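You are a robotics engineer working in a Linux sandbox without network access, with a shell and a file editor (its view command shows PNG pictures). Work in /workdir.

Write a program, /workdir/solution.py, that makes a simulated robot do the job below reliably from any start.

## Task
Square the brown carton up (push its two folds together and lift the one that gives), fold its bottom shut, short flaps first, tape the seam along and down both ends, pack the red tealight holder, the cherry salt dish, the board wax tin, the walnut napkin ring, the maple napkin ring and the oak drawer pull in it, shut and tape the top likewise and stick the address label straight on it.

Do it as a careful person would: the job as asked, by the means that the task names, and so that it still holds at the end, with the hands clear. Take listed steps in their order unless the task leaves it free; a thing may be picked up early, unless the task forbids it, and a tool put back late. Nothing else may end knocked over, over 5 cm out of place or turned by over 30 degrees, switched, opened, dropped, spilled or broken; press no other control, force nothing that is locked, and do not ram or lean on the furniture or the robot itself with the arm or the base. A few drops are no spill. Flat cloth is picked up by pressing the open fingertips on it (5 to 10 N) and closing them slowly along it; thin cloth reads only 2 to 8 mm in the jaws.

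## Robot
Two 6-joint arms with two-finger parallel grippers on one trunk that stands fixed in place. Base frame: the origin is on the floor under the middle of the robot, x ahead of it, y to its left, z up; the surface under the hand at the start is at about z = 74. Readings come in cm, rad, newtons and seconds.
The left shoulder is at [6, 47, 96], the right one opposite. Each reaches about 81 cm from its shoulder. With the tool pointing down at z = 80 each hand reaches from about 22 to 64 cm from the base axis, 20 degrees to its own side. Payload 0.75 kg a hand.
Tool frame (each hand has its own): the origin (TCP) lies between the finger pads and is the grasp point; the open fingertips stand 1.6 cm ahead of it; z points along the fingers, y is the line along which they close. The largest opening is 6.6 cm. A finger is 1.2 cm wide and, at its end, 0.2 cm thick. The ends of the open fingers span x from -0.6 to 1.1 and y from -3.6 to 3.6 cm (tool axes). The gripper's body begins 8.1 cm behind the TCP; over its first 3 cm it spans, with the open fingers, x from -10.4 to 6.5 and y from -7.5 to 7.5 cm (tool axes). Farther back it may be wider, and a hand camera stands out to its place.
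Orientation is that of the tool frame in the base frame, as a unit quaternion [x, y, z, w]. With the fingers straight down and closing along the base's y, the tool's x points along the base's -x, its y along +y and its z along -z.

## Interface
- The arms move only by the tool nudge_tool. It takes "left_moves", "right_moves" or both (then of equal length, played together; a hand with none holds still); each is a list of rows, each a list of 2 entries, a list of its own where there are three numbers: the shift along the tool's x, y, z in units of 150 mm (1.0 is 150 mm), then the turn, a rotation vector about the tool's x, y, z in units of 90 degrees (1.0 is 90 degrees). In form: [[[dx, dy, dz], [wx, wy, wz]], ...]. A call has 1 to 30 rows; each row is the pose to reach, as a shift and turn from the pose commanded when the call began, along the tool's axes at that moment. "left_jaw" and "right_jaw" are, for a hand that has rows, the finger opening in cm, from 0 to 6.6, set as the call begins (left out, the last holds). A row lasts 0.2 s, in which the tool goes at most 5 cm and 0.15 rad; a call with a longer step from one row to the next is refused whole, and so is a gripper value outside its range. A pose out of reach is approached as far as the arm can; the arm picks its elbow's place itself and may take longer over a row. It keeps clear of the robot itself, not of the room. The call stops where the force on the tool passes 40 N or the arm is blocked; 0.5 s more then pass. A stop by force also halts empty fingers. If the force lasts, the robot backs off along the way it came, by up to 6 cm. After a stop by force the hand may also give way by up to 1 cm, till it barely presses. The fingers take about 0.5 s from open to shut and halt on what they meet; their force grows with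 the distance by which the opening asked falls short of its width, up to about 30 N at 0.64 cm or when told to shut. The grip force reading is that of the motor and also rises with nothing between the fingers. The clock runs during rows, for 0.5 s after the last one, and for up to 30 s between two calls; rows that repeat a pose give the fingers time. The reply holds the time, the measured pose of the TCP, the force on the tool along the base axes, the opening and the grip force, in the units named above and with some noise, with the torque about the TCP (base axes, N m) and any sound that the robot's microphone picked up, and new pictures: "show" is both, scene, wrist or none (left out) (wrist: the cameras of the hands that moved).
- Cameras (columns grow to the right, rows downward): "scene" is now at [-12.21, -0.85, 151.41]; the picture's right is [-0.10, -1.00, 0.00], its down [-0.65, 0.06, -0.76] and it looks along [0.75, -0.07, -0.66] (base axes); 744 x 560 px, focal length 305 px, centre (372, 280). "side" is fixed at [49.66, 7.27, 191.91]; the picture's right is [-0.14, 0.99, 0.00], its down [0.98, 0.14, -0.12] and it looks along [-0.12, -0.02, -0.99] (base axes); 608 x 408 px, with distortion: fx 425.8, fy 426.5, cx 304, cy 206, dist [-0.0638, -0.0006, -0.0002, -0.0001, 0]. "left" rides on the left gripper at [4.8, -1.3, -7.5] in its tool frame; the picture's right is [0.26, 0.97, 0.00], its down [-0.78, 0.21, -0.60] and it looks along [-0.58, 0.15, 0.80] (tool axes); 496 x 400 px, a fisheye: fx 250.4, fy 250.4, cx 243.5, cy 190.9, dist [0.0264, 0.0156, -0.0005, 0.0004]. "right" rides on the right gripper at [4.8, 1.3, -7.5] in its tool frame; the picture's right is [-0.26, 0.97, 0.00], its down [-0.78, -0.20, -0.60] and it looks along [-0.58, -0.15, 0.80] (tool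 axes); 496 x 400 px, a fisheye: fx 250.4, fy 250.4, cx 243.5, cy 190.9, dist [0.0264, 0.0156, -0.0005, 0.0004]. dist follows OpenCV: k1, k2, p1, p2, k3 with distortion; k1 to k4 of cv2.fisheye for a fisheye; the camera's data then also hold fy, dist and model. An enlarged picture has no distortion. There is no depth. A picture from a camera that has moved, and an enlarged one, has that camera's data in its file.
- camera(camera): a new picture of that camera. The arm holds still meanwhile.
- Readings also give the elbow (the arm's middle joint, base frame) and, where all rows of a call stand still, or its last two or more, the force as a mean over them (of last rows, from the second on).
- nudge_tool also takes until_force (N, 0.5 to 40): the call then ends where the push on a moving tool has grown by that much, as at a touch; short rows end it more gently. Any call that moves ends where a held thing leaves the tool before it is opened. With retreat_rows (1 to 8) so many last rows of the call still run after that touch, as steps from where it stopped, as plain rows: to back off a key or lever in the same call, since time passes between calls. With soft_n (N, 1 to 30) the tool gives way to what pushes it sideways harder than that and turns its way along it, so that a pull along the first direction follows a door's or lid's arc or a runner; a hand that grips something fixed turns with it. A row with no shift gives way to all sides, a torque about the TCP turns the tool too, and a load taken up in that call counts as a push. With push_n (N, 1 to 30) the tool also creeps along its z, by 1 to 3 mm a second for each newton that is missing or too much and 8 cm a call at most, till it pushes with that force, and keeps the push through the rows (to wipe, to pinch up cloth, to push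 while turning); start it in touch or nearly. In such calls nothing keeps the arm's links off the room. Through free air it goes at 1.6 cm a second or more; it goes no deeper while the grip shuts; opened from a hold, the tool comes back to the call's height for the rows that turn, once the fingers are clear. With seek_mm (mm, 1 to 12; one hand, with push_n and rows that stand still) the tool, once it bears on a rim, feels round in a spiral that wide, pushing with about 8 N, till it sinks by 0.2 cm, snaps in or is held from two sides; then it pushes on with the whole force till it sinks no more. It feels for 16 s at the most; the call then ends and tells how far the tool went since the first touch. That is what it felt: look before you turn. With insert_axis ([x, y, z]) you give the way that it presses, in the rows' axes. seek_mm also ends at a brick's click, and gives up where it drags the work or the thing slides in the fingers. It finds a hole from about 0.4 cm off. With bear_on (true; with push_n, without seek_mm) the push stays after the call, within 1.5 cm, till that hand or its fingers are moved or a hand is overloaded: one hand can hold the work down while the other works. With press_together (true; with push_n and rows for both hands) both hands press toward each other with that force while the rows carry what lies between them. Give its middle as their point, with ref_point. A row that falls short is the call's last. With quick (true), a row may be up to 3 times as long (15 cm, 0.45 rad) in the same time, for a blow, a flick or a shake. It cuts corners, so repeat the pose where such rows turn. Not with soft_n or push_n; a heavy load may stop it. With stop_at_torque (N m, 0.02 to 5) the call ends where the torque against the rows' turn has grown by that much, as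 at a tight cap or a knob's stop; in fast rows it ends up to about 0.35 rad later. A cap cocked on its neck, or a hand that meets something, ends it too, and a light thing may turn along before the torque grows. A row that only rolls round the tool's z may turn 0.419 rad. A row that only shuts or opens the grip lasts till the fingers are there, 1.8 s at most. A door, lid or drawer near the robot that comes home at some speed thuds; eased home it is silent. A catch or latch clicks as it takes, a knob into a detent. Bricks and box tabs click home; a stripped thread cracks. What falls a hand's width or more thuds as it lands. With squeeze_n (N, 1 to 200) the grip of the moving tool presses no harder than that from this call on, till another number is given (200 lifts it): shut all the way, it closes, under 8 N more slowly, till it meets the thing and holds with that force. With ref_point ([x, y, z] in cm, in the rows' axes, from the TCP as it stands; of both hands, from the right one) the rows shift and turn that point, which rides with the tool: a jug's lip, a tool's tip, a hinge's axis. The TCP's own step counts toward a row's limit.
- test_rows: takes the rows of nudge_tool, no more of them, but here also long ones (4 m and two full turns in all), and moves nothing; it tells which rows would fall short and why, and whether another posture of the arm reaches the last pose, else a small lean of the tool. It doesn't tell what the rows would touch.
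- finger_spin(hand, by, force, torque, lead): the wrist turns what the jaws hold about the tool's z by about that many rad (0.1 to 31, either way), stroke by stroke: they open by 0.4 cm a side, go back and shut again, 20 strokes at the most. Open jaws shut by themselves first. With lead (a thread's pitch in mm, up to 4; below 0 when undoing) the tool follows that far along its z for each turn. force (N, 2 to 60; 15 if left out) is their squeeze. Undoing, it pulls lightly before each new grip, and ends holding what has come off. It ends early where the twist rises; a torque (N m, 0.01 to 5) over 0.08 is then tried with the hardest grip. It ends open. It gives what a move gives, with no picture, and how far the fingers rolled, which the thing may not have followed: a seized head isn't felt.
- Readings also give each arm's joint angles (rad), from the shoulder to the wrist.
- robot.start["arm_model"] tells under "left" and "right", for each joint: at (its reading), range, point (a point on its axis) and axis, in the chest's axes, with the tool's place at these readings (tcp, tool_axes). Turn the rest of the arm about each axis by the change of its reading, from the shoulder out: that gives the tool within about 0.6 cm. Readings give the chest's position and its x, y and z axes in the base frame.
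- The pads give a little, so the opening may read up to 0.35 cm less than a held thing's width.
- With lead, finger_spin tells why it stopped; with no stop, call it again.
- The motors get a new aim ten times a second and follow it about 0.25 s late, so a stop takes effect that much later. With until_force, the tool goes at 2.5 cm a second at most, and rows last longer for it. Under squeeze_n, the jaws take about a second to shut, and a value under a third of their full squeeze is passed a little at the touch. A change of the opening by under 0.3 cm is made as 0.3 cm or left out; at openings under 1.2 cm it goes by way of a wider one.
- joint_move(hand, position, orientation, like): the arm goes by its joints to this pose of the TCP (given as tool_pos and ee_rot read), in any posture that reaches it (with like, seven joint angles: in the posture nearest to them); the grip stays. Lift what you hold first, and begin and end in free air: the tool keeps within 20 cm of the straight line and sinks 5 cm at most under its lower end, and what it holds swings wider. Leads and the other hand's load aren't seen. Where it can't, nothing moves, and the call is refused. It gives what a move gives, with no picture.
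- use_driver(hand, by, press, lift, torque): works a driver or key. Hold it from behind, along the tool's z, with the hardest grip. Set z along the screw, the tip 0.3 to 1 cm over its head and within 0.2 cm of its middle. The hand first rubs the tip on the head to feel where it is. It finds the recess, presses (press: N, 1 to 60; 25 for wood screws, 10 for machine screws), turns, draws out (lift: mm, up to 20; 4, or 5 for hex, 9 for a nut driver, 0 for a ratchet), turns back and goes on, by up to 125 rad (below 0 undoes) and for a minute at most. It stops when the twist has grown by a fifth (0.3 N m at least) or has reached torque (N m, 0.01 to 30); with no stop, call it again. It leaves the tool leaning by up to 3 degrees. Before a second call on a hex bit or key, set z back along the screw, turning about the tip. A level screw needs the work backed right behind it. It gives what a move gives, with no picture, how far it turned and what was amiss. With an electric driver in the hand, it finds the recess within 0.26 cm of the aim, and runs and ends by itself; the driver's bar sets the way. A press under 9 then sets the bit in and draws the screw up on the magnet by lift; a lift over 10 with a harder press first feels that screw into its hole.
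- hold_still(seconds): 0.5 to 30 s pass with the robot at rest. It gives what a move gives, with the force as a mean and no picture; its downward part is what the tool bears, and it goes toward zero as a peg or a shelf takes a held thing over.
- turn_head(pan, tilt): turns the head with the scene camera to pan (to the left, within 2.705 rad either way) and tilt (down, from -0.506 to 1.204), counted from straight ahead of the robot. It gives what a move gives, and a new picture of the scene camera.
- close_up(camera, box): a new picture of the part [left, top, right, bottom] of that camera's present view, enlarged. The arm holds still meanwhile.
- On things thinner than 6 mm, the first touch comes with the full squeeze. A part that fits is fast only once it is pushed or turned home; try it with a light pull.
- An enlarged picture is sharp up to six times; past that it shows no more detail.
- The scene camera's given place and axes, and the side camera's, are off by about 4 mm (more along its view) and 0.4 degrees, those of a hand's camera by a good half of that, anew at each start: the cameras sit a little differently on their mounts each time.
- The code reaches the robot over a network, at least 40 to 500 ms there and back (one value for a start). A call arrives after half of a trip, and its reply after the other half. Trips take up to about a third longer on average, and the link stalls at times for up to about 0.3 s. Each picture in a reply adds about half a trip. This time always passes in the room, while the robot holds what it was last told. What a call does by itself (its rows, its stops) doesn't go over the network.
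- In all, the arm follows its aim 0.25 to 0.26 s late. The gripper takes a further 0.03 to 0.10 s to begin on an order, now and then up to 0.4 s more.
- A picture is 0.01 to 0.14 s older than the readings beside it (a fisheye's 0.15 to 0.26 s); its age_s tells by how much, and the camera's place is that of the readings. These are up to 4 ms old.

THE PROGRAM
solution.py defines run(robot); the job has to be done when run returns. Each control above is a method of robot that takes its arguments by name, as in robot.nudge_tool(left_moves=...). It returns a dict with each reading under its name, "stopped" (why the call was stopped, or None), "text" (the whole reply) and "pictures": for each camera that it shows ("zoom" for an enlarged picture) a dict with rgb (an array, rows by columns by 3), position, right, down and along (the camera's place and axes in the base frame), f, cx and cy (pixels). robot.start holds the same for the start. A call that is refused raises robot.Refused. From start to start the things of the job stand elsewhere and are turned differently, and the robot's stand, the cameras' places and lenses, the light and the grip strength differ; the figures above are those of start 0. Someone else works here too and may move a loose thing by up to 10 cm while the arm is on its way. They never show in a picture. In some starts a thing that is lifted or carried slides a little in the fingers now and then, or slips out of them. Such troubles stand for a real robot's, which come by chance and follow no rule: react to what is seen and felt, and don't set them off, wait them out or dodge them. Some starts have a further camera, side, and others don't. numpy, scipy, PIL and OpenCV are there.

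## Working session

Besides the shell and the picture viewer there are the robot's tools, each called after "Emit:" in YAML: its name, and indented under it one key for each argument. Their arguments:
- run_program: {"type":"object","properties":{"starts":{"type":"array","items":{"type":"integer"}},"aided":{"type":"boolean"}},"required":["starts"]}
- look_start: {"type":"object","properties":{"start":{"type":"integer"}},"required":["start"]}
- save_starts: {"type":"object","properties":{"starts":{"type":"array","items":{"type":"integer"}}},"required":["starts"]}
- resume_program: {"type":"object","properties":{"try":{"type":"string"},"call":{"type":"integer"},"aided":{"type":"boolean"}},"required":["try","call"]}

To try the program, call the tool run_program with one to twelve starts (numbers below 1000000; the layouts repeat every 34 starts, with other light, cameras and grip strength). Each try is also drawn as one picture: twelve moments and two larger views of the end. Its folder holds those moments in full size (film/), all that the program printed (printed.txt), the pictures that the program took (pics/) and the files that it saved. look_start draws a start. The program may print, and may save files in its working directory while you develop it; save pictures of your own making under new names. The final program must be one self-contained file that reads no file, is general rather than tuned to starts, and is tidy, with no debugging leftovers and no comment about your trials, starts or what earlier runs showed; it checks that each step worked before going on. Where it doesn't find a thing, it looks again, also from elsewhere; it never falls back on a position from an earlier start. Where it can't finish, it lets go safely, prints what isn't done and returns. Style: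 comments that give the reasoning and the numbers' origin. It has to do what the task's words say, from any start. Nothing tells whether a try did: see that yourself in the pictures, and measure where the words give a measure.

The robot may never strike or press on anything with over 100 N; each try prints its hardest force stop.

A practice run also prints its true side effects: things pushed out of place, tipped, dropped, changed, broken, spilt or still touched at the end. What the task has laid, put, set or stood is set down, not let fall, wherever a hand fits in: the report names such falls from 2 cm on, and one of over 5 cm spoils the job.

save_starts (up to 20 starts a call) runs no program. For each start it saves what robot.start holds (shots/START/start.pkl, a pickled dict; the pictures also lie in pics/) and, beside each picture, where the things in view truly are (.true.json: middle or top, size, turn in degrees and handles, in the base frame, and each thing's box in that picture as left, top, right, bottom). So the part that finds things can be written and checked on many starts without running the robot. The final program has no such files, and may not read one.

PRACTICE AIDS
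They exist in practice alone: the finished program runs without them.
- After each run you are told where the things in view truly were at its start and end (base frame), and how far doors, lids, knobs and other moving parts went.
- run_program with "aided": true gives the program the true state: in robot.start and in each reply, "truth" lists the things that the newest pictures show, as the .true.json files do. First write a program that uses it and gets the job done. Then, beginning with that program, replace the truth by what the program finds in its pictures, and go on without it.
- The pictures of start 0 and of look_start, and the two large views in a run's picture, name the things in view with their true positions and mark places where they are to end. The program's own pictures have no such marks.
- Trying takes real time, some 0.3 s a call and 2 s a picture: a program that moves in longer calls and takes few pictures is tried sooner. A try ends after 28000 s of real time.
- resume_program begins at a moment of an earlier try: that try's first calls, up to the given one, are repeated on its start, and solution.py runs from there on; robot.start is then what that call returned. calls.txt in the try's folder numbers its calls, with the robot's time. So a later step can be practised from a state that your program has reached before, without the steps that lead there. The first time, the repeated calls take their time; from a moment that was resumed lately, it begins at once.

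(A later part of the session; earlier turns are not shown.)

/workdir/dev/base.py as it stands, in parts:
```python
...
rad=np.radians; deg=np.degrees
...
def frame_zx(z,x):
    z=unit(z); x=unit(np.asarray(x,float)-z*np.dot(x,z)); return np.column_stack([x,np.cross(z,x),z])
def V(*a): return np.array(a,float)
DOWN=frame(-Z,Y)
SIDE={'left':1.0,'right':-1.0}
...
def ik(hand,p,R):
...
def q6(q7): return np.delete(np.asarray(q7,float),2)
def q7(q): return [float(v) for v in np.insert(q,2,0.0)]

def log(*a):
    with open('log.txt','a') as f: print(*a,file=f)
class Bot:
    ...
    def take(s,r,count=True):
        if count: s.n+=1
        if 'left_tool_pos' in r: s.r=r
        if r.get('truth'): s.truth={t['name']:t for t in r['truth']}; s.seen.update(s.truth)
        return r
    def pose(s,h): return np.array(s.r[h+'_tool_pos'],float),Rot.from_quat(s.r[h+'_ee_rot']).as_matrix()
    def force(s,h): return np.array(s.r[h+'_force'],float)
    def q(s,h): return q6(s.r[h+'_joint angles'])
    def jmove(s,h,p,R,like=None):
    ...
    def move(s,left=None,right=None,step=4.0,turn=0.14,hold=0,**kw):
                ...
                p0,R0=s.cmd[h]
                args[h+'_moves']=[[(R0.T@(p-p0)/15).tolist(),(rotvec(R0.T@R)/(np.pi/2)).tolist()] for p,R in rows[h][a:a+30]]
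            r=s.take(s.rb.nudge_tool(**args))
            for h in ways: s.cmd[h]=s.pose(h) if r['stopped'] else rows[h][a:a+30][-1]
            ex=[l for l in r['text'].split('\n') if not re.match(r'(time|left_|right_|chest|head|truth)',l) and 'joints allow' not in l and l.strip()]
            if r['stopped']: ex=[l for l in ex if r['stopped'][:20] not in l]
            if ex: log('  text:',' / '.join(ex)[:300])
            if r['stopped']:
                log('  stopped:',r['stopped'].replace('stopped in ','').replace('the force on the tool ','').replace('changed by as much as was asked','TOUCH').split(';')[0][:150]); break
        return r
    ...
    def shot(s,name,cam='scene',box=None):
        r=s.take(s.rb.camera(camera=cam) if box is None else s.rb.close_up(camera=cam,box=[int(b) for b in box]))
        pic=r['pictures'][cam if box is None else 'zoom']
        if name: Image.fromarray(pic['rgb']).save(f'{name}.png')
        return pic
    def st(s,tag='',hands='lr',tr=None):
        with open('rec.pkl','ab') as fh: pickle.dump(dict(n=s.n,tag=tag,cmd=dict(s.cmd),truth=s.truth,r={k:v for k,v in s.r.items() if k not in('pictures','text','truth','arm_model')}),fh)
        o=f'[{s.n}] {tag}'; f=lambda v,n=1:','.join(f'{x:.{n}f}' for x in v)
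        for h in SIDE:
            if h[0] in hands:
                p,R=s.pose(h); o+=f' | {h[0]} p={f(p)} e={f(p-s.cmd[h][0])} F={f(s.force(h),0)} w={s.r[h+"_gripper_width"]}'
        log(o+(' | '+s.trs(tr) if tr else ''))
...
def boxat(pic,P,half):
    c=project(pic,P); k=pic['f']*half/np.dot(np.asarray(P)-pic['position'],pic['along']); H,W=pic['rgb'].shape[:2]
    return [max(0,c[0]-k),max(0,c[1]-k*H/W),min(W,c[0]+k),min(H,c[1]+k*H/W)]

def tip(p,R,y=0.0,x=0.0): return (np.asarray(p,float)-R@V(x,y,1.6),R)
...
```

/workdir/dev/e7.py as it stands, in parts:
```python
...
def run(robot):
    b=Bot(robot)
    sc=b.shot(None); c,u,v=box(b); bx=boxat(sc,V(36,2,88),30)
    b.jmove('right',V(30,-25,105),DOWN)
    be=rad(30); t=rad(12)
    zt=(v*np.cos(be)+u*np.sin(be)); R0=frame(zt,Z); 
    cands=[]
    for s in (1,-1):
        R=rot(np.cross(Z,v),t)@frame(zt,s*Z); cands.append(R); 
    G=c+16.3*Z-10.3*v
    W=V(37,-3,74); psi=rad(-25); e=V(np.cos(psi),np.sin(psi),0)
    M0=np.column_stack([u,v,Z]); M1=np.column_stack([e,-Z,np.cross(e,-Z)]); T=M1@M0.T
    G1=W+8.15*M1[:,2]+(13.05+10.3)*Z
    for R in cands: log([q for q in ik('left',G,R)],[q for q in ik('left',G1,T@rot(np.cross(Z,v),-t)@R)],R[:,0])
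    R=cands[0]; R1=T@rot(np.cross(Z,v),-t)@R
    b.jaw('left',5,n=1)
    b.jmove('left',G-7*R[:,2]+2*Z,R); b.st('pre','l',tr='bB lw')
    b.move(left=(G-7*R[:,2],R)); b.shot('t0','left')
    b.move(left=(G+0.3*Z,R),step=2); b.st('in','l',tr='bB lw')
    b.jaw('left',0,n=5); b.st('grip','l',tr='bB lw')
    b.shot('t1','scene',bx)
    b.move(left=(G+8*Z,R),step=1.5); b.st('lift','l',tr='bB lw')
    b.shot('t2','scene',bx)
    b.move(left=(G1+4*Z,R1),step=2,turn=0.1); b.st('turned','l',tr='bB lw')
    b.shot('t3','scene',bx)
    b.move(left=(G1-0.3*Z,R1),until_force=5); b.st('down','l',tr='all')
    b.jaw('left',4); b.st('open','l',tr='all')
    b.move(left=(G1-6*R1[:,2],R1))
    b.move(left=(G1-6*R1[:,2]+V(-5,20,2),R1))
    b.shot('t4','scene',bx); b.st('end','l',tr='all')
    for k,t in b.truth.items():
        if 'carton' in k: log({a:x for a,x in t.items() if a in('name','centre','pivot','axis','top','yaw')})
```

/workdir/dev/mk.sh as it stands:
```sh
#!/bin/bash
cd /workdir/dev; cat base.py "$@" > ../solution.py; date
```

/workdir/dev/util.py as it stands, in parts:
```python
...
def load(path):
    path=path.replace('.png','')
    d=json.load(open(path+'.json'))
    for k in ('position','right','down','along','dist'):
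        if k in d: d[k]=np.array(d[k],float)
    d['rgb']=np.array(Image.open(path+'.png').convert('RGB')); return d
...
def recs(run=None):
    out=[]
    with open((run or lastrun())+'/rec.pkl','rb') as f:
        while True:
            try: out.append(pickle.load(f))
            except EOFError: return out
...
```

```bash
cd /workdir; dev/L 200
```

```text
runs/031_start27
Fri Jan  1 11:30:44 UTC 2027
[2] held | r p=39.2,6.2,86.1 e=-0.1,-0.2,-0.3 F=2,-1,14 w=0.0 | C [38.9, 6.9, 74.2] yaw -92 tilt 0 bw=45
[3] 125 | r p=37.6,3.8,85.7 e=-1.5,-0.2,-3.6 F=5,8,0 w=0.0 | C [38.7, 7.4, 74.2] yaw -93 tilt 0 bw=53
[4] 115 | r p=37.6,1.6,87.2 e=-1.5,-0.1,-3.4 F=5,8,-0 w=0.0 | C [38.7, 7.4, 74.2] yaw -93 tilt 0 bw=66
[5] 105 | r p=37.5,-1.0,88.4 e=-1.4,0.0,-3.2 F=5,5,-1 w=0.0 | C [38.7, 7.4, 74.2] yaw -93 tilt 0 bw=79
[6] 100 | r p=37.6,-2.3,88.9 e=-1.3,0.1,-3.0 F=4,5,0 w=0.0 | C [38.7, 7.4, 74.2] yaw -93 tilt 0 bw=84
[7] 95 | r p=37.4,-3.6,89.2 e=-1.4,0.1,-2.9 F=4,6,-0 w=0.0 | C [38.7, 7.4, 74.2] yaw -93 tilt 0 bw=87
[8] 90 | r p=37.6,-5.0,89.3 e=-1.2,0.1,-2.8 F=4,4,1 w=0.0 | C [38.7, 7.4, 74.2] yaw -93 tilt 0 bw=87
[9] 85 | r p=37.4,-6.4,89.5 e=-1.3,0.2,-2.6 F=5,4,-1 w=0.0 | C [38.7, 7.4, 74.2] yaw -93 tilt 0 bw=87
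[10] up | r p=37.5,-6.2,94.9 e=-1.2,0.4,-3.2 F=0,0,-2 w=0.0 | C [38.7, 7.4, 74.2] yaw -93 tilt 0 bw=87
[11] wait | r p=37.7,-6.2,95.6 e=-1.1,0.4,-2.5 F=0,2,-1 w=0.0 | C [38.7, 7.4, 74.2] yaw -93 tilt 0 bw=87
[12] set | l p=40.0,27.0,89.5 e=0.3,0.1,0.7 F=-1,0,2 w=0.0 | r p=36.0,-5.8,76.8 e=-2.0,-0.7,-1.4 F=-2,-3,2 w=0.0 | C [38.7, 7.4, 74.2] yaw -93 tilt 0
[13] push 0 | l p=39.4,20.1,89.3 e=0.0,0.3,0.5 F=-3,1,2 w=0.0 | C [38.7, 7.4, 74.2] yaw -93 tilt 0 bw=88
[14]    back | l p=40.0,23.9,89.2 e=0.4,-0.0,0.4 F=1,-1,-1 w=0.0 | C [38.7, 7.4, 74.2] yaw -93 tilt 0
[15] push 2 | l p=39.3,18.2,89.3 e=0.0,0.3,0.5 F=-3,2,1 w=0.0 | C [38.7, 7.5, 74.2] yaw -93 tilt 0 bw=96
[16]    back | l p=39.9,23.8,88.9 e=0.4,-0.0,0.1 F=3,-1,-2 w=0.0 | C [38.7, 7.5, 74.2] yaw -93 tilt 0
[17] push 4 | l p=39.1,16.2,89.2 e=-0.0,0.4,0.5 F=-3,2,2 w=0.0 | C [38.8, 7.9, 74.2] yaw -94 tilt 0 bw=104
[18]    back | l p=39.9,23.8,88.7 e=0.3,-0.0,-0.1 F=3,-1,-3 w=0.0 | C [38.8, 7.9, 74.2] yaw -94 tilt 0 bw=104
[19] push 6 | l p=39.1,14.2,89.2 e=0.1,0.3,0.5 F=-2,2,2 w=0.0 | C [38.8, 8.3, 74.2] yaw -94 tilt 0 bw=112
[20]    back | l p=39.9,23.8,88.7 e=0.3,-0.0,-0.1 F=4,0,-2 w=0.0 | C [38.8, 8.3, 74.2] yaw -94 tilt 0 bw=113
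```

```bash
cd /workdir/dev
python3 - <<'E'
s=open('e7.py').read()
s=s.replace("b.jmove('right',V(30,-25,105),DOWN)","b.move(right=(V(32,-27,105),None),left=(V(30,30,108),None))")
s=s.replace("b.jmove('left',G-7*R[:,2]+2*Z,R); b.st('pre','l',tr='bB lw')","b.jmove('left',V(28,25,108),R); b.move(left=[(G-7*R[:,2]+12*Z,R),(G-7*R[:,2]+2*Z,R)]); b.st('pre','l',tr='bB bw')")
s=s.replace("'bB lw'","'bB bw'").replace("    for R in cands: log(","    if 0: log(")
s=s[:s.index("    for k,t in b.truth")]
open('e7.py','w').write(s)
E
./mk.sh e7.py
```

```text
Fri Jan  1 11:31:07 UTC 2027
```

Emit:
resume_program:
  try: "031_start27"
  call: 30
  aided: true

```text
start 27: the program ran to its end; ended at 125 s after 19 calls; force stops 0; side effects: none; picture: runs/032_start27/film.png
truly, at the start (base frame, cm): brown carton middle [37.0, 18.4, 74.2], turned -89.0 degrees; red tealight holder middle [51.9, 47.2, 76.9], turned -100.0 degrees; brown carton inside top [32.6, 18.3, 82.3], turned -89.0 degrees; cherry salt dish middle [33.2, 41.6, 76.7], turned -100.0 degrees; board wax tin middle [50.4, 38.6, 76.3], turned -100.0 degrees; walnut napkin ring middle [34.8, 50.3, 76.7], turned -100.0 degrees; maple napkin ring middle [41.8, 40.1, 76.7], turned -100.0 degrees; oak drawer pull middle [43.4, 48.7, 76.9], turned -100.0 degrees; address label middle [49.7, -41.0, 81.5], turned -90.0 degrees; brown carton back bottom flap middle [28.3, 2.2, 75.1], turned to 0.0 degrees (shut 90.0, open 0.0); brown carton back wall middle [37.4, 2.4, 75.1], turned to 178.0 degrees (shut 90.0, open 0.0); brown carton back top flap middle [46.5, 2.6, 75.1], turned to 0.0 degrees (shut 90.0, open 0.0); brown carton front bottom flap middle [27.9, 18.2, 74.2], turned to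 0.0 degrees (shut 90.0, open 0.0); brown carton left bottom flap middle [28.2, 21.2, 74.8], turned to 0.0 degrees (shut 90.0, open 0.0); brown carton left wall middle [37.0, 21.4, 74.8], turned to 2.0 degrees (shut 90.0, open 0.0); brown carton front top flap middle [46.2, 18.6, 74.2], turned to 0.0 degrees (shut 90.0, open 0.0)
truly, at the end (base frame, cm): brown carton middle [41.7, 7.0, 74.2], turned -71.0 degrees; red tealight holder middle [51.9, 47.2, 76.9], turned -100.0 degrees; brown carton inside top [37.5, 5.5, 82.3], turned -71.0 degrees; cherry salt dish middle [33.2, 41.6, 76.7], turned -100.0 degrees; board wax tin middle [50.4, 38.6, 76.3], turned -100.0 degrees; walnut napkin ring middle [34.8, 50.3, 76.7], turned -100.0 degrees; maple napkin ring middle [41.8, 40.1, 76.7], turned -100.0 degrees; oak drawer pull middle [43.4, 48.7, 76.9], turned -100.0 degrees; address label middle [49.7, -41.0, 81.5], turned -90.0 degrees; brown carton left wall middle [38.0, 17.6, 82.4], turned to 90.5 degrees (shut 90.0, open 0.0); brown carton back bottom flap middle [33.3, 4.3, 92.2], turned to -23.6 degrees (shut 90.0, open 0.0); brown carton back wall middle [41.6, 7.1, 90.5], turned to 89.5 degrees (shut 90.0, open 0.0); brown carton left bottom flap middle [29.8, 14.8, 82.4], turned to -0.0 degrees (shut 90.0, open 0.0); brown carton left top flap middle [46.3, 20.4, 82.4], turned to 0.7 degrees (shut 90.0, open 0.0); brown carton back top flap middle [50.3, 10.1, 90.5], turned to 0.1 degrees (shut 90.0, open 0.0); red tape gun middle [43.0, -27.0, 76.9], turned 0.0 degrees
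truly, parts that move: brown carton back bottom flap turns from 90 (shut) to 0 (open) degrees: 0 at the start, -49.1 to 0.3 on the way, -23.6 at the end; brown carton back wall turns from 90 (shut) to 0 (open) degrees: 178 at the start, 45 to 178 on the way, 89.5 at the end; brown carton back top flap turns from 90 (shut) to 0 (open) degrees: 0 at the start, 0 to 0.1 on the way, 0.1 at the end; brown carton front bottom flap turns from 90 (shut) to 0 (open) degrees: 0 at the start, 0 to 0.1 on the way, 0.1 at the end; brown carton left bottom flap turns from 90 (shut) to 0 (open) degrees: 0 at the start, 0 to 0 on the way, -0 at the end; brown carton left wall turns from 90 (shut) to 0 (open) degrees: 2 at the start, 2 to 120.1 on the way, 90.5 at the end; brown carton front top flap turns from 90 (shut) to 0 (open) degrees: 0 at the start, 0 to 0 on the way, 0 at the end; brown carton right wall turns from 90 (shut) to 0 (open) degrees: 135 at the start, 90.8 to 135 on the way, 90.8 at the end
```

```bash
cd /workdir; sed -n '18,32p' runs/031_start27/calls.txt | tr '\n' ';'; dev/L 230; python3 dev/util.py 3 480 't?.png'
```

```text
18 36.4 s close_up;19 38.7 s nudge_tool;20 64.4 s hold_still;21 64.6 s camera;22 67.0 s nudge_tool;23 69.0 s nudge_tool;24 70.9 s nudge_tool;25 72.2 s nudge_tool;26 73.6 s nudge_tool;27 74.9 s nudge_tool;28 76.2 s nudge_tool;29 77.3 s nudge_tool;30 98.0 s hold_still;31 102.7 s nudge_tool;32 104.8 s nudge_tool;runs/032_start27
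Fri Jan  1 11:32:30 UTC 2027
[5] pre | l p=22.8,11.8,93.6 e=0.1,0.0,-0.1 F=0,-1,1 w=4.97 | C [38.7, 7.4, 74.2] yaw -93 tilt 0 bB=0 bw=87
[8] in | l p=28.3,8.4,90.3 e=-0.1,0.5,-0.5 F=-1,2,3 w=4.97 | C [38.7, 7.4, 74.2] yaw -93 tilt 0 bB=0 bw=87
[9] grip | l p=28.5,7.9,91.2 e=0.1,-0.0,0.4 F=-1,2,8 w=0.34 | C [38.7, 7.4, 74.2] yaw -93 tilt 0 bB=-6 bw=88
[11] lift | l p=28.3,8.3,96.8 e=-0.1,0.4,-1.7 F=-0,1,-4 w=0.25 | C [33.8, 8.1, 78.3] yaw -93 tilt 16 bB=0 bw=89
[13] turned | l p=40.5,4.9,100.5 e=0.0,0.5,-0.9 F=-2,5,0 w=0.31 | C [46.9, -2.8, 82.1] yaw -23 tilt 38 bB=-49 bw=63
  stopped: row 1 (left hand): TOUCH
[15] down | l p=40.5,4.8,100.2 e=0.0,0.0,0.0 F=-1,3,-1 w=0.29 | C [47.1, -3.1, 82.0] yaw -23 tilt 40 bB=-49 bT=0 bw=60 fB=0 lB=-0 lw=120 rB=-0
[16] open | l p=40.4,4.7,100.7 e=-0.1,-0.1,0.5 F=-2,5,-2 w=4.0 | C [43.4, 0.0, 80.5] yaw -46 tilt 31 bB=-26 bT=0 bw=79 fB=0 lB=-0 lw=101 rB=-0
[19] end | l p=32.6,25.1,104.8 e=-0.1,-0.6,0.2 F=2,-2,1 w=3.99 | C [41.7, 7.0, 74.2] yaw -71 tilt 0 bB=-24 bT=0 bw=90 lB=-0 lT=1 lw=90
5
```

View /tmp/m.png

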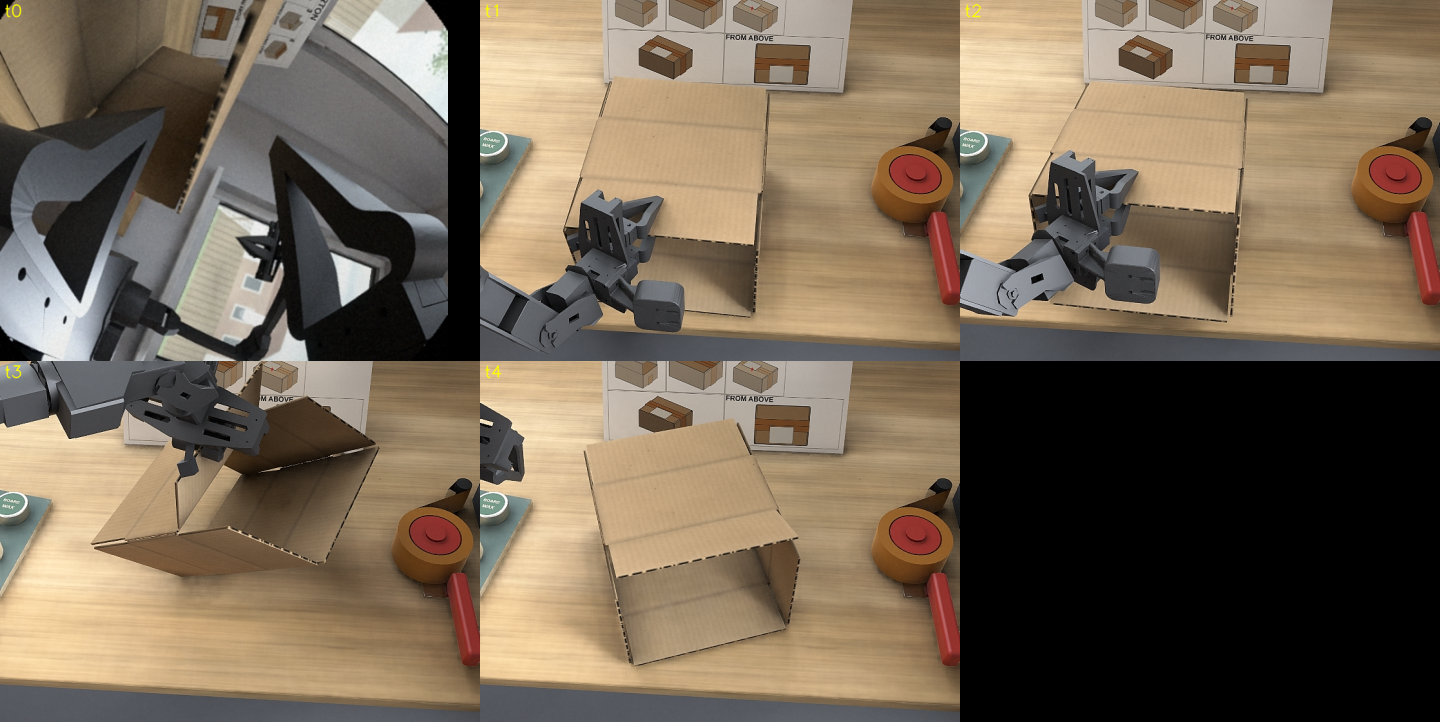

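```bash
cd /workdir/dev; python3 - <<'E'
s=open('e7.py').read()
s=s.replace("b.move(left=(G+8*Z,R),step=1.5)","b.move(left=(G+16*Z,R),step=1.5)")
s=s.replace("b.move(left=(G1+4*Z,R1),step=2,turn=0.1)","b.move(left=[(G1+10*Z,R1),(G1+4*Z,R1)],step=2,turn=0.1)")
s=s.replace("b.move(left=(G1-0.3*Z,R1),until_force=5)","b.move(left=(G1-0.2*Z,R1),step=0.7)")
open('e7.py','w').write(s)
E
./mk.sh e7.py
```

```text
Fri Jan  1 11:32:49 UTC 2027
```

Emit:
resume_program:
  try: "031_start27"
  call: 30
  aided: true

```text
start 27: the program ran to its end; ended at 128 s after 19 calls; force stops 0; side effects: none; picture: runs/033_start27/film.png
truly, at the start (base frame, cm): brown carton middle [37.0, 18.4, 74.2], turned -89.0 degrees; red tealight holder middle [51.9, 47.2, 76.9], turned -100.0 degrees; brown carton inside top [32.6, 18.3, 82.3], turned -89.0 degrees; cherry salt dish middle [33.2, 41.6, 76.7], turned -100.0 degrees; board wax tin middle [50.4, 38.6, 76.3], turned -100.0 degrees; walnut napkin ring middle [34.8, 50.3, 76.7], turned -100.0 degrees; maple napkin ring middle [41.8, 40.1, 76.7], turned -100.0 degrees; oak drawer pull middle [43.4, 48.7, 76.9], turned -100.0 degrees; address label middle [49.7, -41.0, 81.5], turned -90.0 degrees; brown carton back bottom flap middle [28.3, 2.2, 75.1], turned to 0.0 degrees (shut 90.0, open 0.0); brown carton back wall middle [37.4, 2.4, 75.1], turned to 178.0 degrees (shut 90.0, open 0.0); brown carton back top flap middle [46.5, 2.6, 75.1], turned to 0.0 degrees (shut 90.0, open 0.0); brown carton front bottom flap middle [27.9, 18.2, 74.2], turned to 0.0 degrees (shut 90.0, open 0.0); brown carton left bottom flap middle [28.2, 21.2, 74.8], turned to 0.0 degrees (shut 90.0, open 0.0); brown carton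 left wall middle [37.0, 21.4, 74.8], turned to 2.0 degrees (shut 90.0, open 0.0); brown carton front top flap middle [46.2, 18.6, 74.2], turned to 0.0 degrees (shut 90.0, open 0.0)
truly, at the end (base frame, cm): brown carton middle [33.2, -5.9, 87.1], turned -29.0 degrees; red tealight holder middle [51.9, 47.2, 76.9], turned -100.0 degrees; brown carton inside top [37.1, 1.2, 91.6], turned -29.0 degrees; cherry salt dish middle [33.2, 41.6, 76.7], turned -100.0 degrees; board wax tin middle [50.4, 38.6, 76.3], turned -100.0 degrees; walnut napkin ring middle [34.8, 50.3, 76.7], turned -100.0 degrees; maple napkin ring middle [41.8, 40.1, 76.7], turned -100.0 degrees; oak drawer pull middle [43.4, 48.7, 76.9], turned -100.0 degrees; address label middle [49.7, -41.0, 81.5], turned -90.0 degrees; brown carton left bottom flap middle [27.9, 6.3, 95.9], turned to 0.0 degrees (shut 90.0, open 0.0); brown carton back bottom flap middle [42.2, 7.9, 96.3], turned to -1.5 degrees (shut 90.0, open 0.0); brown carton front bottom flap middle [33.2, -5.9, 96.3], turned to 0.1 degrees (shut 90.0, open 0.0); brown carton left wall middle [27.9, 6.3, 87.1], turned to 85.6 degrees (shut 90.0, open 0.0); brown carton back wall middle [42.1, 7.8, 87.1], turned to 94.4 degrees (shut 90.0, open 0.0); brown carton right bottom flap middle [47.5, -4.5, 95.9], turned to -0.0 degrees (shut 90.0, open 0.0); red tape gun middle [43.0, -27.0, 76.9], turned 0.0 degrees
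truly, parts that move: brown carton back bottom flap turns from 90 (shut) to 0 (open) degrees: 0 at the start, -6.1 to 0.4 on the way, -1.5 at the end; brown carton back wall turns from 90 (shut) to 0 (open) degrees: 178 at the start, 86.8 to 178 on the way, 94.4 at the end; brown carton back top flap turns from 90 (shut) to 0 (open) degrees: 0 at the start, 0 to 0 on the way, 0 at the end; brown carton front bottom flap turns from 90 (shut) to 0 (open) degrees: 0 at the start, 0 to 0.1 on the way, 0.1 at the end; brown carton left bottom flap turns from 90 (shut) to 0 (open) degrees: 0 at the start, 0 to 0 on the way, 0 at the end; brown carton left wall turns from 90 (shut) to 0 (open) degrees: 2 at the start, 2 to 93.2 on the way, 85.6 at the end; brown carton front top flap turns from 90 (shut) to 0 (open) degrees: 0 at the start, 0 to 0 on the way, 0 at the end; brown carton right wall turns from 90 (shut) to 0 (open) degrees: 93.2 at the start, 85.2 to 93.2 on the way, 85.2 at the end
```

```bash
cd /workdir; dev/L 230; python3 dev/util.py 3 480 't[234].png'; wc -l runs/033*/calls.txt
```

```text
runs/033_start27
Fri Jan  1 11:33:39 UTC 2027
[5] pre | l p=22.8,11.8,93.6 e=0.1,0.0,-0.1 F=0,-1,1 w=4.97 | C [38.7, 7.4, 74.2] yaw -93 tilt 0 bB=0 bw=87
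[8] in | l p=28.3,8.4,90.3 e=-0.1,0.5,-0.5 F=-1,2,3 w=4.97 | C [38.7, 7.4, 74.2] yaw -93 tilt 0 bB=0 bw=87
[9] grip | l p=28.5,7.9,91.2 e=0.1,-0.0,0.4 F=-1,2,7 w=0.34 | C [38.7, 7.4, 74.2] yaw -93 tilt 0 bB=-6 bw=88
[11] lift | l p=28.4,8.1,104.7 e=-0.0,0.1,-1.8 F=-0,0,-3 w=0.25 | C [33.3, 7.6, 86.0] yaw -93 tilt 17 bB=0 bw=89
[13] turned | l p=40.5,4.5,100.9 e=0.0,0.1,-0.4 F=1,-1,2 w=0.25 | C [34.0, -10.4, 91.8] yaw -23 tilt 90 bB=-2 bw=95
[15] down | l p=40.4,4.5,96.7 e=-0.0,0.2,-0.4 F=0,-0,2 w=0.25 | C [34.2, -10.4, 87.5] yaw -22 tilt 90 bB=-2 bw=95 fB=0 lB=-0 lw=85 rB=-0 rw=85
[16] open | l p=40.4,4.6,96.6 e=-0.0,0.2,-0.5 F=0,2,1 w=3.95 | C [34.8, -10.6, 87.1] yaw -22 tilt 90 bB=-1 bw=95 fB=0 lB=0 lw=85 rB=-0 rw=85
[19] end | l p=32.8,25.5,104.0 e=0.1,-0.2,-0.6 F=2,-2,1 w=3.95 | C [33.2, -5.9, 87.1] yaw -29 tilt 90 bB=-2 bw=94 fB=0 lB=0 lw=86 rB=-0
3
49 runs/033_start27/calls.txt
```

View /tmp/m.png

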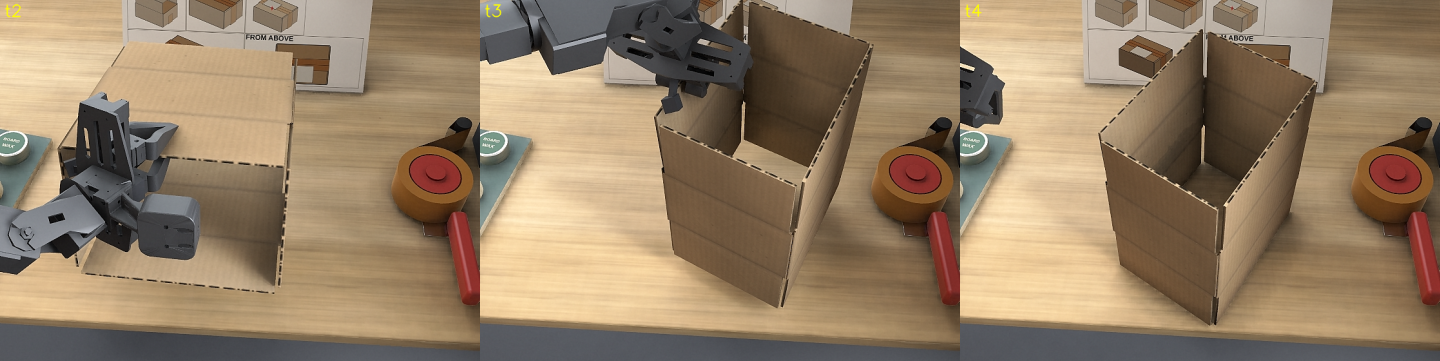

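```bash
cd /workdir/dev
cat > e9.py <<'E'
def upbox(b):
    b.shot(None)
    c=b.seen['brown carton']; a=rad(c['yaw']); e=V(np.cos(a),np.sin(a),0)
    w=V(*b.seen['brown carton back wall']['centre']); m=(V(*c['centre'])+w)/2
    if e[0]<0: e=-e
    return V(m[0],m[1],m[2]+5.2),e,np.cross(Z,e)
def lean(x,tx,y,ty):
    """tool down, leaning (wrist) by tx toward x and ty toward y; tool x along x"""
    return frame_zx(-(Z+np.tan(rad(tx))*x+np.tan(rad(ty))*y),x)
def run(robot):
    b=Bot(robot)
    p,R=b.pose('left')
    b.move(left=[(p-3*R[:,2]+6*Z,R),(p-3*R[:,2]+7*Z+V(-6,14,0),R)],right=(V(36,-27,108),None))
    c,e,n=upbox(b); bx=boxat(b.r['pictures']['scene'],c,26); log(c,e)
    RR=lean(-n,14,e,15); RL=lean(n,14,-e,15)
    def S(sg,a,R):
        r=np.interp(a,[0,80,110],[6,5,4]); a=rad(a)
        return tip(c+sg*(e*(10.8-r*np.sin(a)+0.2*np.cos(a))+1.5*n)+Z*(r*np.cos(a)+0.2*np.sin(a)-0.4),R)
    def both(angs,**kw): b.move(left=[S(-1,a,RL) for a in angs],right=[S(1,a,RR) for a in angs],**kw)
    b.jmove('left',S(-1,-30,RL)[0]+8*Z,RL); b.jmove('right',S(1,-30,RR)[0]+8*Z,RR)
    log(b.q('left'),b.q('right'))
    both([-30],left_jaw=0,right_jaw=0); b.st('pre',tr='lB rB bB fB bw')
    for angs,back in (([-15,0,15,30,45,60,75,90],[70,50,30]),([60,90,105,120],[90,70,50]),([90,105,120,135],[90,70,50])):
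        both(angs,step=1,hold=8); b.st(f'to {angs[-1]}',tr='lB rB bB fB bw')
        b.shot(f's{angs[-1]:03d}','scene',bx)
        both(back,step=1); b.st(f'   back',tr='lB rB bB fB bw')
    b.move(left=(b.cmd['left'][0]+8*Z,None),right=(b.cmd['right'][0]+8*Z,None))
    b.shot('s200','scene',bx)
E
./mk.sh e9.py
```

```text
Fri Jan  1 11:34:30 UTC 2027
```

Emit:
resume_program:
  try: "033_start27"
  call: 46
  aided: true

```text
start 27: the program crashed; ended at 127 s after 2 calls; force stops 0; side effects: none; picture: runs/034_start27/film.png
truly, at the start (base frame, cm): brown carton middle [37.0, 18.4, 74.2], turned -89.0 degrees; red tealight holder middle [51.9, 47.2, 76.9], turned -100.0 degrees; brown carton inside top [32.6, 18.3, 82.3], turned -89.0 degrees; cherry salt dish middle [33.2, 41.6, 76.7], turned -100.0 degrees; board wax tin middle [50.4, 38.6, 76.3], turned -100.0 degrees; walnut napkin ring middle [34.8, 50.3, 76.7], turned -100.0 degrees; maple napkin ring middle [41.8, 40.1, 76.7], turned -100.0 degrees; oak drawer pull middle [43.4, 48.7, 76.9], turned -100.0 degrees; address label middle [49.7, -41.0, 81.5], turned -90.0 degrees; brown carton back bottom flap middle [28.3, 2.2, 75.1], turned to 0.0 degrees (shut 90.0, open 0.0); brown carton back wall middle [37.4, 2.4, 75.1], turned to 178.0 degrees (shut 90.0, open 0.0); brown carton back top flap middle [46.5, 2.6, 75.1], turned to 0.0 degrees (shut 90.0, open 0.0); brown carton front bottom flap middle [27.9, 18.2, 74.2], turned to 0.0 degrees (shut 90.0, open 0.0); brown carton left bottom flap middle [28.2, 21.2, 74.8], turned to 0.0 degrees (shut 90.0, open 0.0); brown carton left wall middle [37.0, 21.4, 74.8], turned to 2.0 degrees (shut 90.0, open 0.0); brown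 carton front top flap middle [46.2, 18.6, 74.2], turned to 0.0 degrees (shut 90.0, open 0.0)
truly, at the end (base frame, cm): brown carton middle [34.8, -10.6, 87.1], turned -22.0 degrees; red tealight holder middle [51.9, 47.2, 76.9], turned -100.0 degrees; brown carton inside top [37.8, -3.0, 91.6], turned -22.0 degrees; cherry salt dish middle [33.2, 41.6, 76.7], turned -100.0 degrees; board wax tin middle [50.4, 38.6, 76.3], turned -100.0 degrees; walnut napkin ring middle [34.8, 50.3, 76.7], turned -100.0 degrees; maple napkin ring middle [41.8, 40.1, 76.7], turned -100.0 degrees; oak drawer pull middle [43.4, 48.7, 76.9], turned -100.0 degrees; address label middle [49.7, -41.0, 81.5], turned -90.0 degrees; brown carton back bottom flap middle [42.1, 4.2, 96.3], turned to -1.3 degrees (shut 90.0, open 0.0); brown carton front bottom flap middle [34.8, -10.5, 96.3], turned to 0.1 degrees (shut 90.0, open 0.0); brown carton left bottom flap middle [28.1, 1.0, 95.9], turned to 0.0 degrees (shut 90.0, open 0.0); brown carton back wall middle [42.1, 4.1, 87.1], turned to 94.8 degrees (shut 90.0, open 0.0); brown carton left wall middle [28.1, 1.0, 87.1], turned to 85.2 degrees (shut 90.0, open 0.0); brown carton right bottom flap middle [48.8, -7.4, 95.9], turned to -0.0 degrees (shut 90.0, open 0.0); brown carton right wall middle [48.8, -7.4, 87.1], turned to 85.2 degrees (shut 90.0, open 0.0)
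truly, parts that move: brown carton back bottom flap turns from 90 (shut) to 0 (open) degrees: 0 at the start, -6.1 to 0.4 on the way, -1.3 at the end; brown carton back wall turns from 90 (shut) to 0 (open) degrees: 178 at the start, 86.8 to 178 on the way, 94.8 at the end; brown carton back top flap turns from 90 (shut) to 0 (open) degrees: 0 at the start, 0 to 0 on the way, 0 at the end; brown carton front bottom flap turns from 90 (shut) to 0 (open) degrees: 0 at the start, 0 to 0.1 on the way, 0.1 at the end; brown carton left bottom flap turns from 90 (shut) to 0 (open) degrees: 0 at the start, 0 to 0 on the way, 0 at the end; brown carton left wall turns from 90 (shut) to 0 (open) degrees: 2 at the start, 2 to 93.2 on the way, 85.2 at the end; brown carton front top flap turns from 90 (shut) to 0 (open) degrees: 0 at the start, 0 to 0 on the way, 0 at the end; brown carton right wall turns from 90 (shut) to 0 (open) degrees: 93.2 at the start, 85.2 to 93.2 on the way, 85.2 at the end
Traceback (most recent call last):
  File "solution.py", line 188, in run
    c,e,n=upbox(b); bx=boxat(b.r['pictures']['scene'],c,26); log(c,e)
                             ~~~~~~~~~~~~~~~^^^^^^^^^
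KeyError: 'scene'
```

```bash
cd /workdir; dev/L 230; python3 dev/util.py 2 600 's[012]*.png'
```

```text
runs/034_start27
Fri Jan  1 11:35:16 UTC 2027
Traceback (most recent call last):
  File "solution.py", line 188, in run
    c,e,n=upbox(b); bx=boxat(b.r['pictures']['scene'],c,26); log(c,e)
                             ~~~~~~~~~~~~~~~^^^^^^^^^
KeyError: 'scene'cat: runs/034_start27/log.txt: No such file or directory
Traceback (most recent call last):
  File "/workdir/dev/util.py", line 24, in <module>
    montage(fs,cols=cols,w=w); print(len(fs))
    ~~~~~~~^^^^^^^^^^^^^^^^^^
  File "/workdir/dev/util.py", line 19, in montage
    cv2.imwrite(out,np.vstack([np.hstack(ims[i:i+cols]) for i in range(0,len(ims),cols)]))
                    ~~~~~~~~~^^^^^^^^^^^^^^^^^^^^^^^^^^^^^^^^^^^^^^^^^^^^^^^^^^^^^^^^^^^^
ValueError: need at least one array to concatenate
```

View /tmp/m.png

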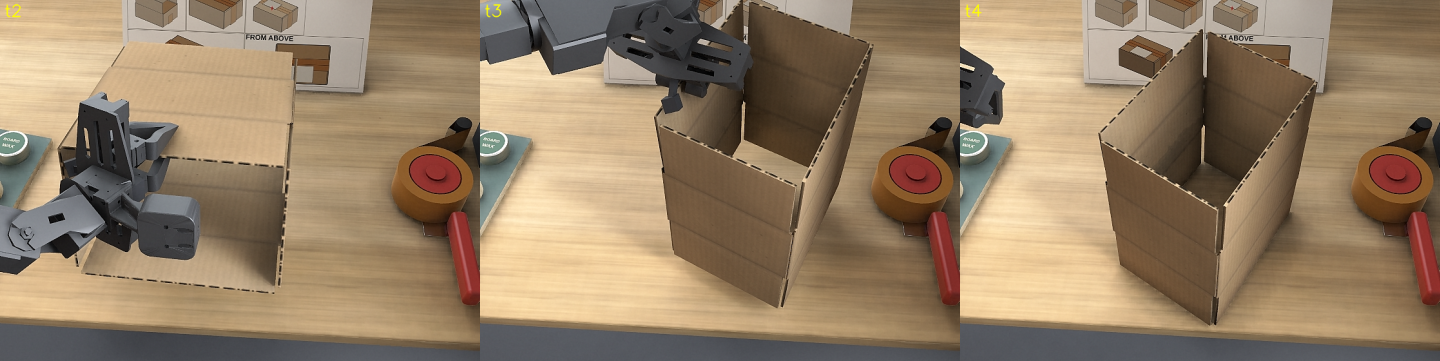

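```bash
cd /workdir/dev; cat > mock.py <<'E'
"""dry run: python3 mock.py RUN TAG  -> runs solution.py kinematically from that record"""
import sys,os,glob,pickle,runpy,copy
sys.path.insert(0,'/workdir/dev')
import util; from base import *
run=glob.glob(f'/workdir/runs/{int(sys.argv[1]):03d}_*')[0]; st=run.split('start')[1]
S=pickle.load(open(f'/workdir/shots/{int(st)%34}/start.pkl','rb'))
rs=util.recs(run); seen={}
for r in rs:
    seen.update(r['truth'])
    if r['n']>=int(sys.argv[2]): break
class M:
    Refused=RuntimeError
    def __init__(s):
        s.r=dict(r['r']); s.r['truth']=list(seen.values()); s.r['text']=''; s.r['stopped']=None; s.r['pictures']=dict(S['pictures']); s.r['pictures']['zoom']=S['pictures']['scene']; s.start=dict(s.r); s.n=0
    def put(s,h,p,R,like=None):
        qs=ik(h,p,R); q0=q6(like if like is not None else s.r[h+'_joint angles'])
        if qs: s.r[h+'_joint angles']=q7(min(qs,key=lambda a:np.abs(a-q0).sum()))
        s.r[h+'_tool_pos']=list(p); s.r[h+'_ee_rot']=list(Rot.from_matrix(R).as_quat())
    def nudge_tool(s,**k):
        for h in SIDE:
            if h+'_moves' in k:
                p=np.array(s.r[h+'_tool_pos']); R=Rot.from_quat(s.r[h+'_ee_rot']).as_matrix()
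                rows=k[h+'_moves']
                if 'until_force' in k: rows=rows[:max(1,len(rows)//2)]
                for d,w in rows: s.put(h,p+R@np.array(d)*15,R@Rot.from_rotvec(np.array(w)*np.pi/2).as_matrix())
        o=dict(s.r)
        if 'until_force' in k: o['stopped']='changed by as much as was asked'
        return o
    def joint_move(s,hand,position,orientation,like=None):
        s.put(hand,np.array(position),Rot.from_quat(orientation).as_matrix(),like); return dict(s.r)
    def __getattr__(s,n): return lambda **k: dict(s.r)
os.makedirs('/tmp/mock',exist_ok=True); os.chdir('/tmp/mock')
for f in glob.glob('*'): os.remove(f)
try: runpy.run_path('/workdir/solution.py')['run'](M()); print('mock ok')
except SystemExit: print('mock ABORT', open('log.txt').read()[-500:])
E
python3 - <<'E'
s=open('base.py').read()
s=s.replace("        if name: Image.fromarray","        if box is None and cam=='scene': s.sc=pic\n        if name: Image.fromarray")
s=s.replace("truth=s.truth,r=","truth=dict(s.seen),r=")
open('base.py','w').write(s)
E
sed -i "s/b.r\['pictures'\]\['scene'\]/b.sc/" e9.py; ./mk.sh e9.py; python3 mock.py 33 16
```

```text
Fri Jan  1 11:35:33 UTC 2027
mock ABORT [38.45 -3.25 92.3 ] [ 0.93 -0.37  0.  ]
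  UNREACHABLE jmove right [ 52.2   -7.59 106.5 ]
```

```bash
cd /workdir/dev; python3 - <<'E'
s=open('e9.py').read()
s=s.replace("RR=lean(-n,14,e,15); RL=lean(n,14,-e,15)","RR=lean(-n,16,e,-3); RL=lean(n,14,-e,30)")
s=s.replace("b.jmove('right',S(1,-30,RR)[0]+8*Z,RR)","b.jmove('right',V(38,-27,108),RR); b.move(right=(S(1,-25,RR)[0]-8*n,RR))")
s=s.replace("both([-30]","both([-25]")
open('e9.py','w').write(s)
E
./mk.sh e9.py; python3 mock.py 33 16
```

```text
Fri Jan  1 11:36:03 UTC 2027
mock ok
```

Emit:
resume_program:
  try: "033_start27"
  call: 46
  aided: true

```text
start 27: the program ran to its end; ended at 157 s after 17 calls; force stops 0; side effects: none; picture: runs/035_start27/film.png
truly, at the start (base frame, cm): brown carton middle [37.0, 18.4, 74.2], turned -89.0 degrees; red tealight holder middle [51.9, 47.2, 76.9], turned -100.0 degrees; brown carton inside top [32.6, 18.3, 82.3], turned -89.0 degrees; cherry salt dish middle [33.2, 41.6, 76.7], turned -100.0 degrees; board wax tin middle [50.4, 38.6, 76.3], turned -100.0 degrees; walnut napkin ring middle [34.8, 50.3, 76.7], turned -100.0 degrees; maple napkin ring middle [41.8, 40.1, 76.7], turned -100.0 degrees; oak drawer pull middle [43.4, 48.7, 76.9], turned -100.0 degrees; address label middle [49.7, -41.0, 81.5], turned -90.0 degrees; brown carton back bottom flap middle [28.3, 2.2, 75.1], turned to 0.0 degrees (shut 90.0, open 0.0); brown carton back wall middle [37.4, 2.4, 75.1], turned to 178.0 degrees (shut 90.0, open 0.0); brown carton back top flap middle [46.5, 2.6, 75.1], turned to 0.0 degrees (shut 90.0, open 0.0); brown carton front bottom flap middle [27.9, 18.2, 74.2], turned to 0.0 degrees (shut 90.0, open 0.0); brown carton left bottom flap middle [28.2, 21.2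, 74.8], turned to 0.0 degrees (shut 90.0, open 0.0); brown carton left wall middle [37.0, 21.4, 74.8], turned to 2.0 degrees (shut 90.0, open 0.0); brown carton front top flap middle [46.2, 18.6, 74.2], turned to 0.0 degrees (shut 90.0, open 0.0)
truly, at the end (base frame, cm): brown carton middle [35.0, -11.2, 87.1], turned -23.0 degrees; red tealight holder middle [51.9, 47.2, 76.9], turned -100.0 degrees; brown carton inside top [38.1, -3.6, 91.6], turned -23.0 degrees; cherry salt dish middle [33.2, 41.6, 76.7], turned -100.0 degrees; board wax tin middle [50.4, 38.6, 76.3], turned -100.0 degrees; walnut napkin ring middle [34.8, 50.3, 76.7], turned -100.0 degrees; maple napkin ring middle [41.8, 40.1, 76.7], turned -100.0 degrees; oak drawer pull middle [43.4, 48.7, 76.9], turned -100.0 degrees; address label middle [49.7, -41.0, 81.5], turned -90.0 degrees; brown carton left bottom flap middle [31.6, -1.1, 93.1], turned to 72.1 degrees (shut 90.0, open 0.0); brown carton right bottom flap middle [45.1, -6.4, 92.6], turned to 78.3 degrees (shut 90.0, open 0.0); brown carton front bottom flap middle [34.9, -11.3, 96.3], turned to -1.5 degrees (shut 90.0, open 0.0); brown carton back bottom flap middle [41.9, 3.8, 96.3], turned to -1.5 degrees (shut 90.0, open 0.0); brown carton left wall middle [28.1, 0.6, 87.1], turned to 87.6 degrees (shut 90.0, open 0.0); brown carton right wall middle [48.8, -8.1, 87.1], turned to 87.6 degrees (shut 90.0, open 0.0); brown carton back wall middle [41.9, 3.7, 87.1], turned to 92.4 degrees (shut 90.0, open 0.0)
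truly, parts that move: brown carton back bottom flap turns from 90 (shut) to 0 (open) degrees: 0 at the start, -4.7 to 0 on the way, -1.5 at the end; brown carton back wall turns from 90 (shut) to 0 (open) degrees: 178 at the start, 92.4 to 178 on the way, 92.4 at the end; brown carton back top flap turns from 90 (shut) to 0 (open) degrees: 0 at the start, 0 to 0 on the way, 0 at the end; brown carton front bottom flap turns from 90 (shut) to 0 (open) degrees: 0 at the start, -10.4 to 0.1 on the way, -1.5 at the end; brown carton left bottom flap turns from 90 (shut) to 0 (open) degrees: 0 at the start, 0 to 124.7 on the way, 72.1 at the end; brown carton left wall turns from 90 (shut) to 0 (open) degrees: 2 at the start, 2 to 87.6 on the way, 87.6 at the end; brown carton front top flap turns from 90 (shut) to 0 (open) degrees: 0 at the start, 0 to 0 on the way, 0 at the end; brown carton right bottom flap turns from 90 (shut) to 0 (open) degrees: -0 at the start, -0 to 135.4 on the way, 78.3 at the end
```

```bash
cd /workdir; dev/L 230; python3 dev/util.py 2 600 's[012]*.png'
```

```text
runs/035_start27
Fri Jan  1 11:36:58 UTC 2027
[38.45 -3.25 92.3 ] [ 0.93 -0.37  0.  ]
[ 1.29  0.14  1.51 -0.3   1.03 -0.62] [ 0.61  0.45  1.24  0.12  1.22 -0.61]
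[6] pre | l p=24.6,1.1,98.4 e=-0.2,0.1,-0.2 F=0,-0,1 w=0.0 | r p=50.9,-7.4,97.5 e=-0.4,-0.1,-1.3 F=-6,-5,-2 w=0.0 | C [34.8, -10.6, 87.1] yaw -22 tilt 90 bB=-1 bw=95 fB=0 lB=0 rB=-0
[7] to 90 | l p=30.1,-2.7,94.9 e=-1.5,-0.9,1.5 F=-9,7,20 w=0.0 | r p=47.1,-6.6,95.3 e=2.7,-2.1,1.7 F=3,-4,20 w=0.0 | C [34.8, -11.8, 87.1] yaw -21 tilt 90 bB=-5 bw=96 fB=-10 lB=69 rB=54
[9]    back | l p=29.6,-1.1,96.5 e=-0.2,-0.1,-1.7 F=2,-6,-0 w=0.0 | r p=46.4,-5.8,97.4 e=0.1,-0.5,-1.0 F=-4,-6,-1 w=0.0 | C [34.6, -11.1, 87.1] yaw -23 tilt 90 bB=-1 bw=93 fB=-1 lB=46 rB=34
[10] to 120 | l p=30.7,-1.5,91.7 e=0.1,-0.2,0.3 F=2,-3,5 w=0.0 | r p=45.7,-5.1,91.9 e=0.2,-0.2,0.3 F=1,1,8 w=0.0 | C [34.9, -11.0, 87.1] yaw -23 tilt 90 bB=-2 bw=92 fB=-2 lB=116 rB=124
[12]    back | l p=31.0,-1.1,94.7 e=0.0,0.4,-2.2 F=1,-0,-2 w=0.0 | r p=44.7,-4.9,95.0 e=-0.4,-0.1,-2.0 F=-1,-1,-1 w=0.0 | C [34.9, -11.1, 87.1] yaw -23 tilt 90 bB=-2 bw=92 fB=-2 lB=76 rB=76
[13] to 135 | l p=30.6,-1.3,91.1 e=0.6,-0.2,0.5 F=3,-5,10 w=0.0 | r p=45.5,-4.9,90.5 e=-0.5,0.3,-0.3 F=-0,1,4 w=0.0 | C [35.2, -11.1, 87.1] yaw -22 tilt 90 bB=-2 bw=92 fB=-2 lB=125 rB=135
[15]    back | l p=31.0,-1.0,94.5 e=0.0,0.5,-2.3 F=1,-0,-2 w=0.0 | r p=44.9,-5.0,94.8 e=-0.2,-0.2,-2.2 F=-2,-2,-3 w=0.0 | C [35.0, -11.2, 87.1] yaw -23 tilt 90 bB=-2 bw=92 fB=-2 lB=78 rB=79
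4
```

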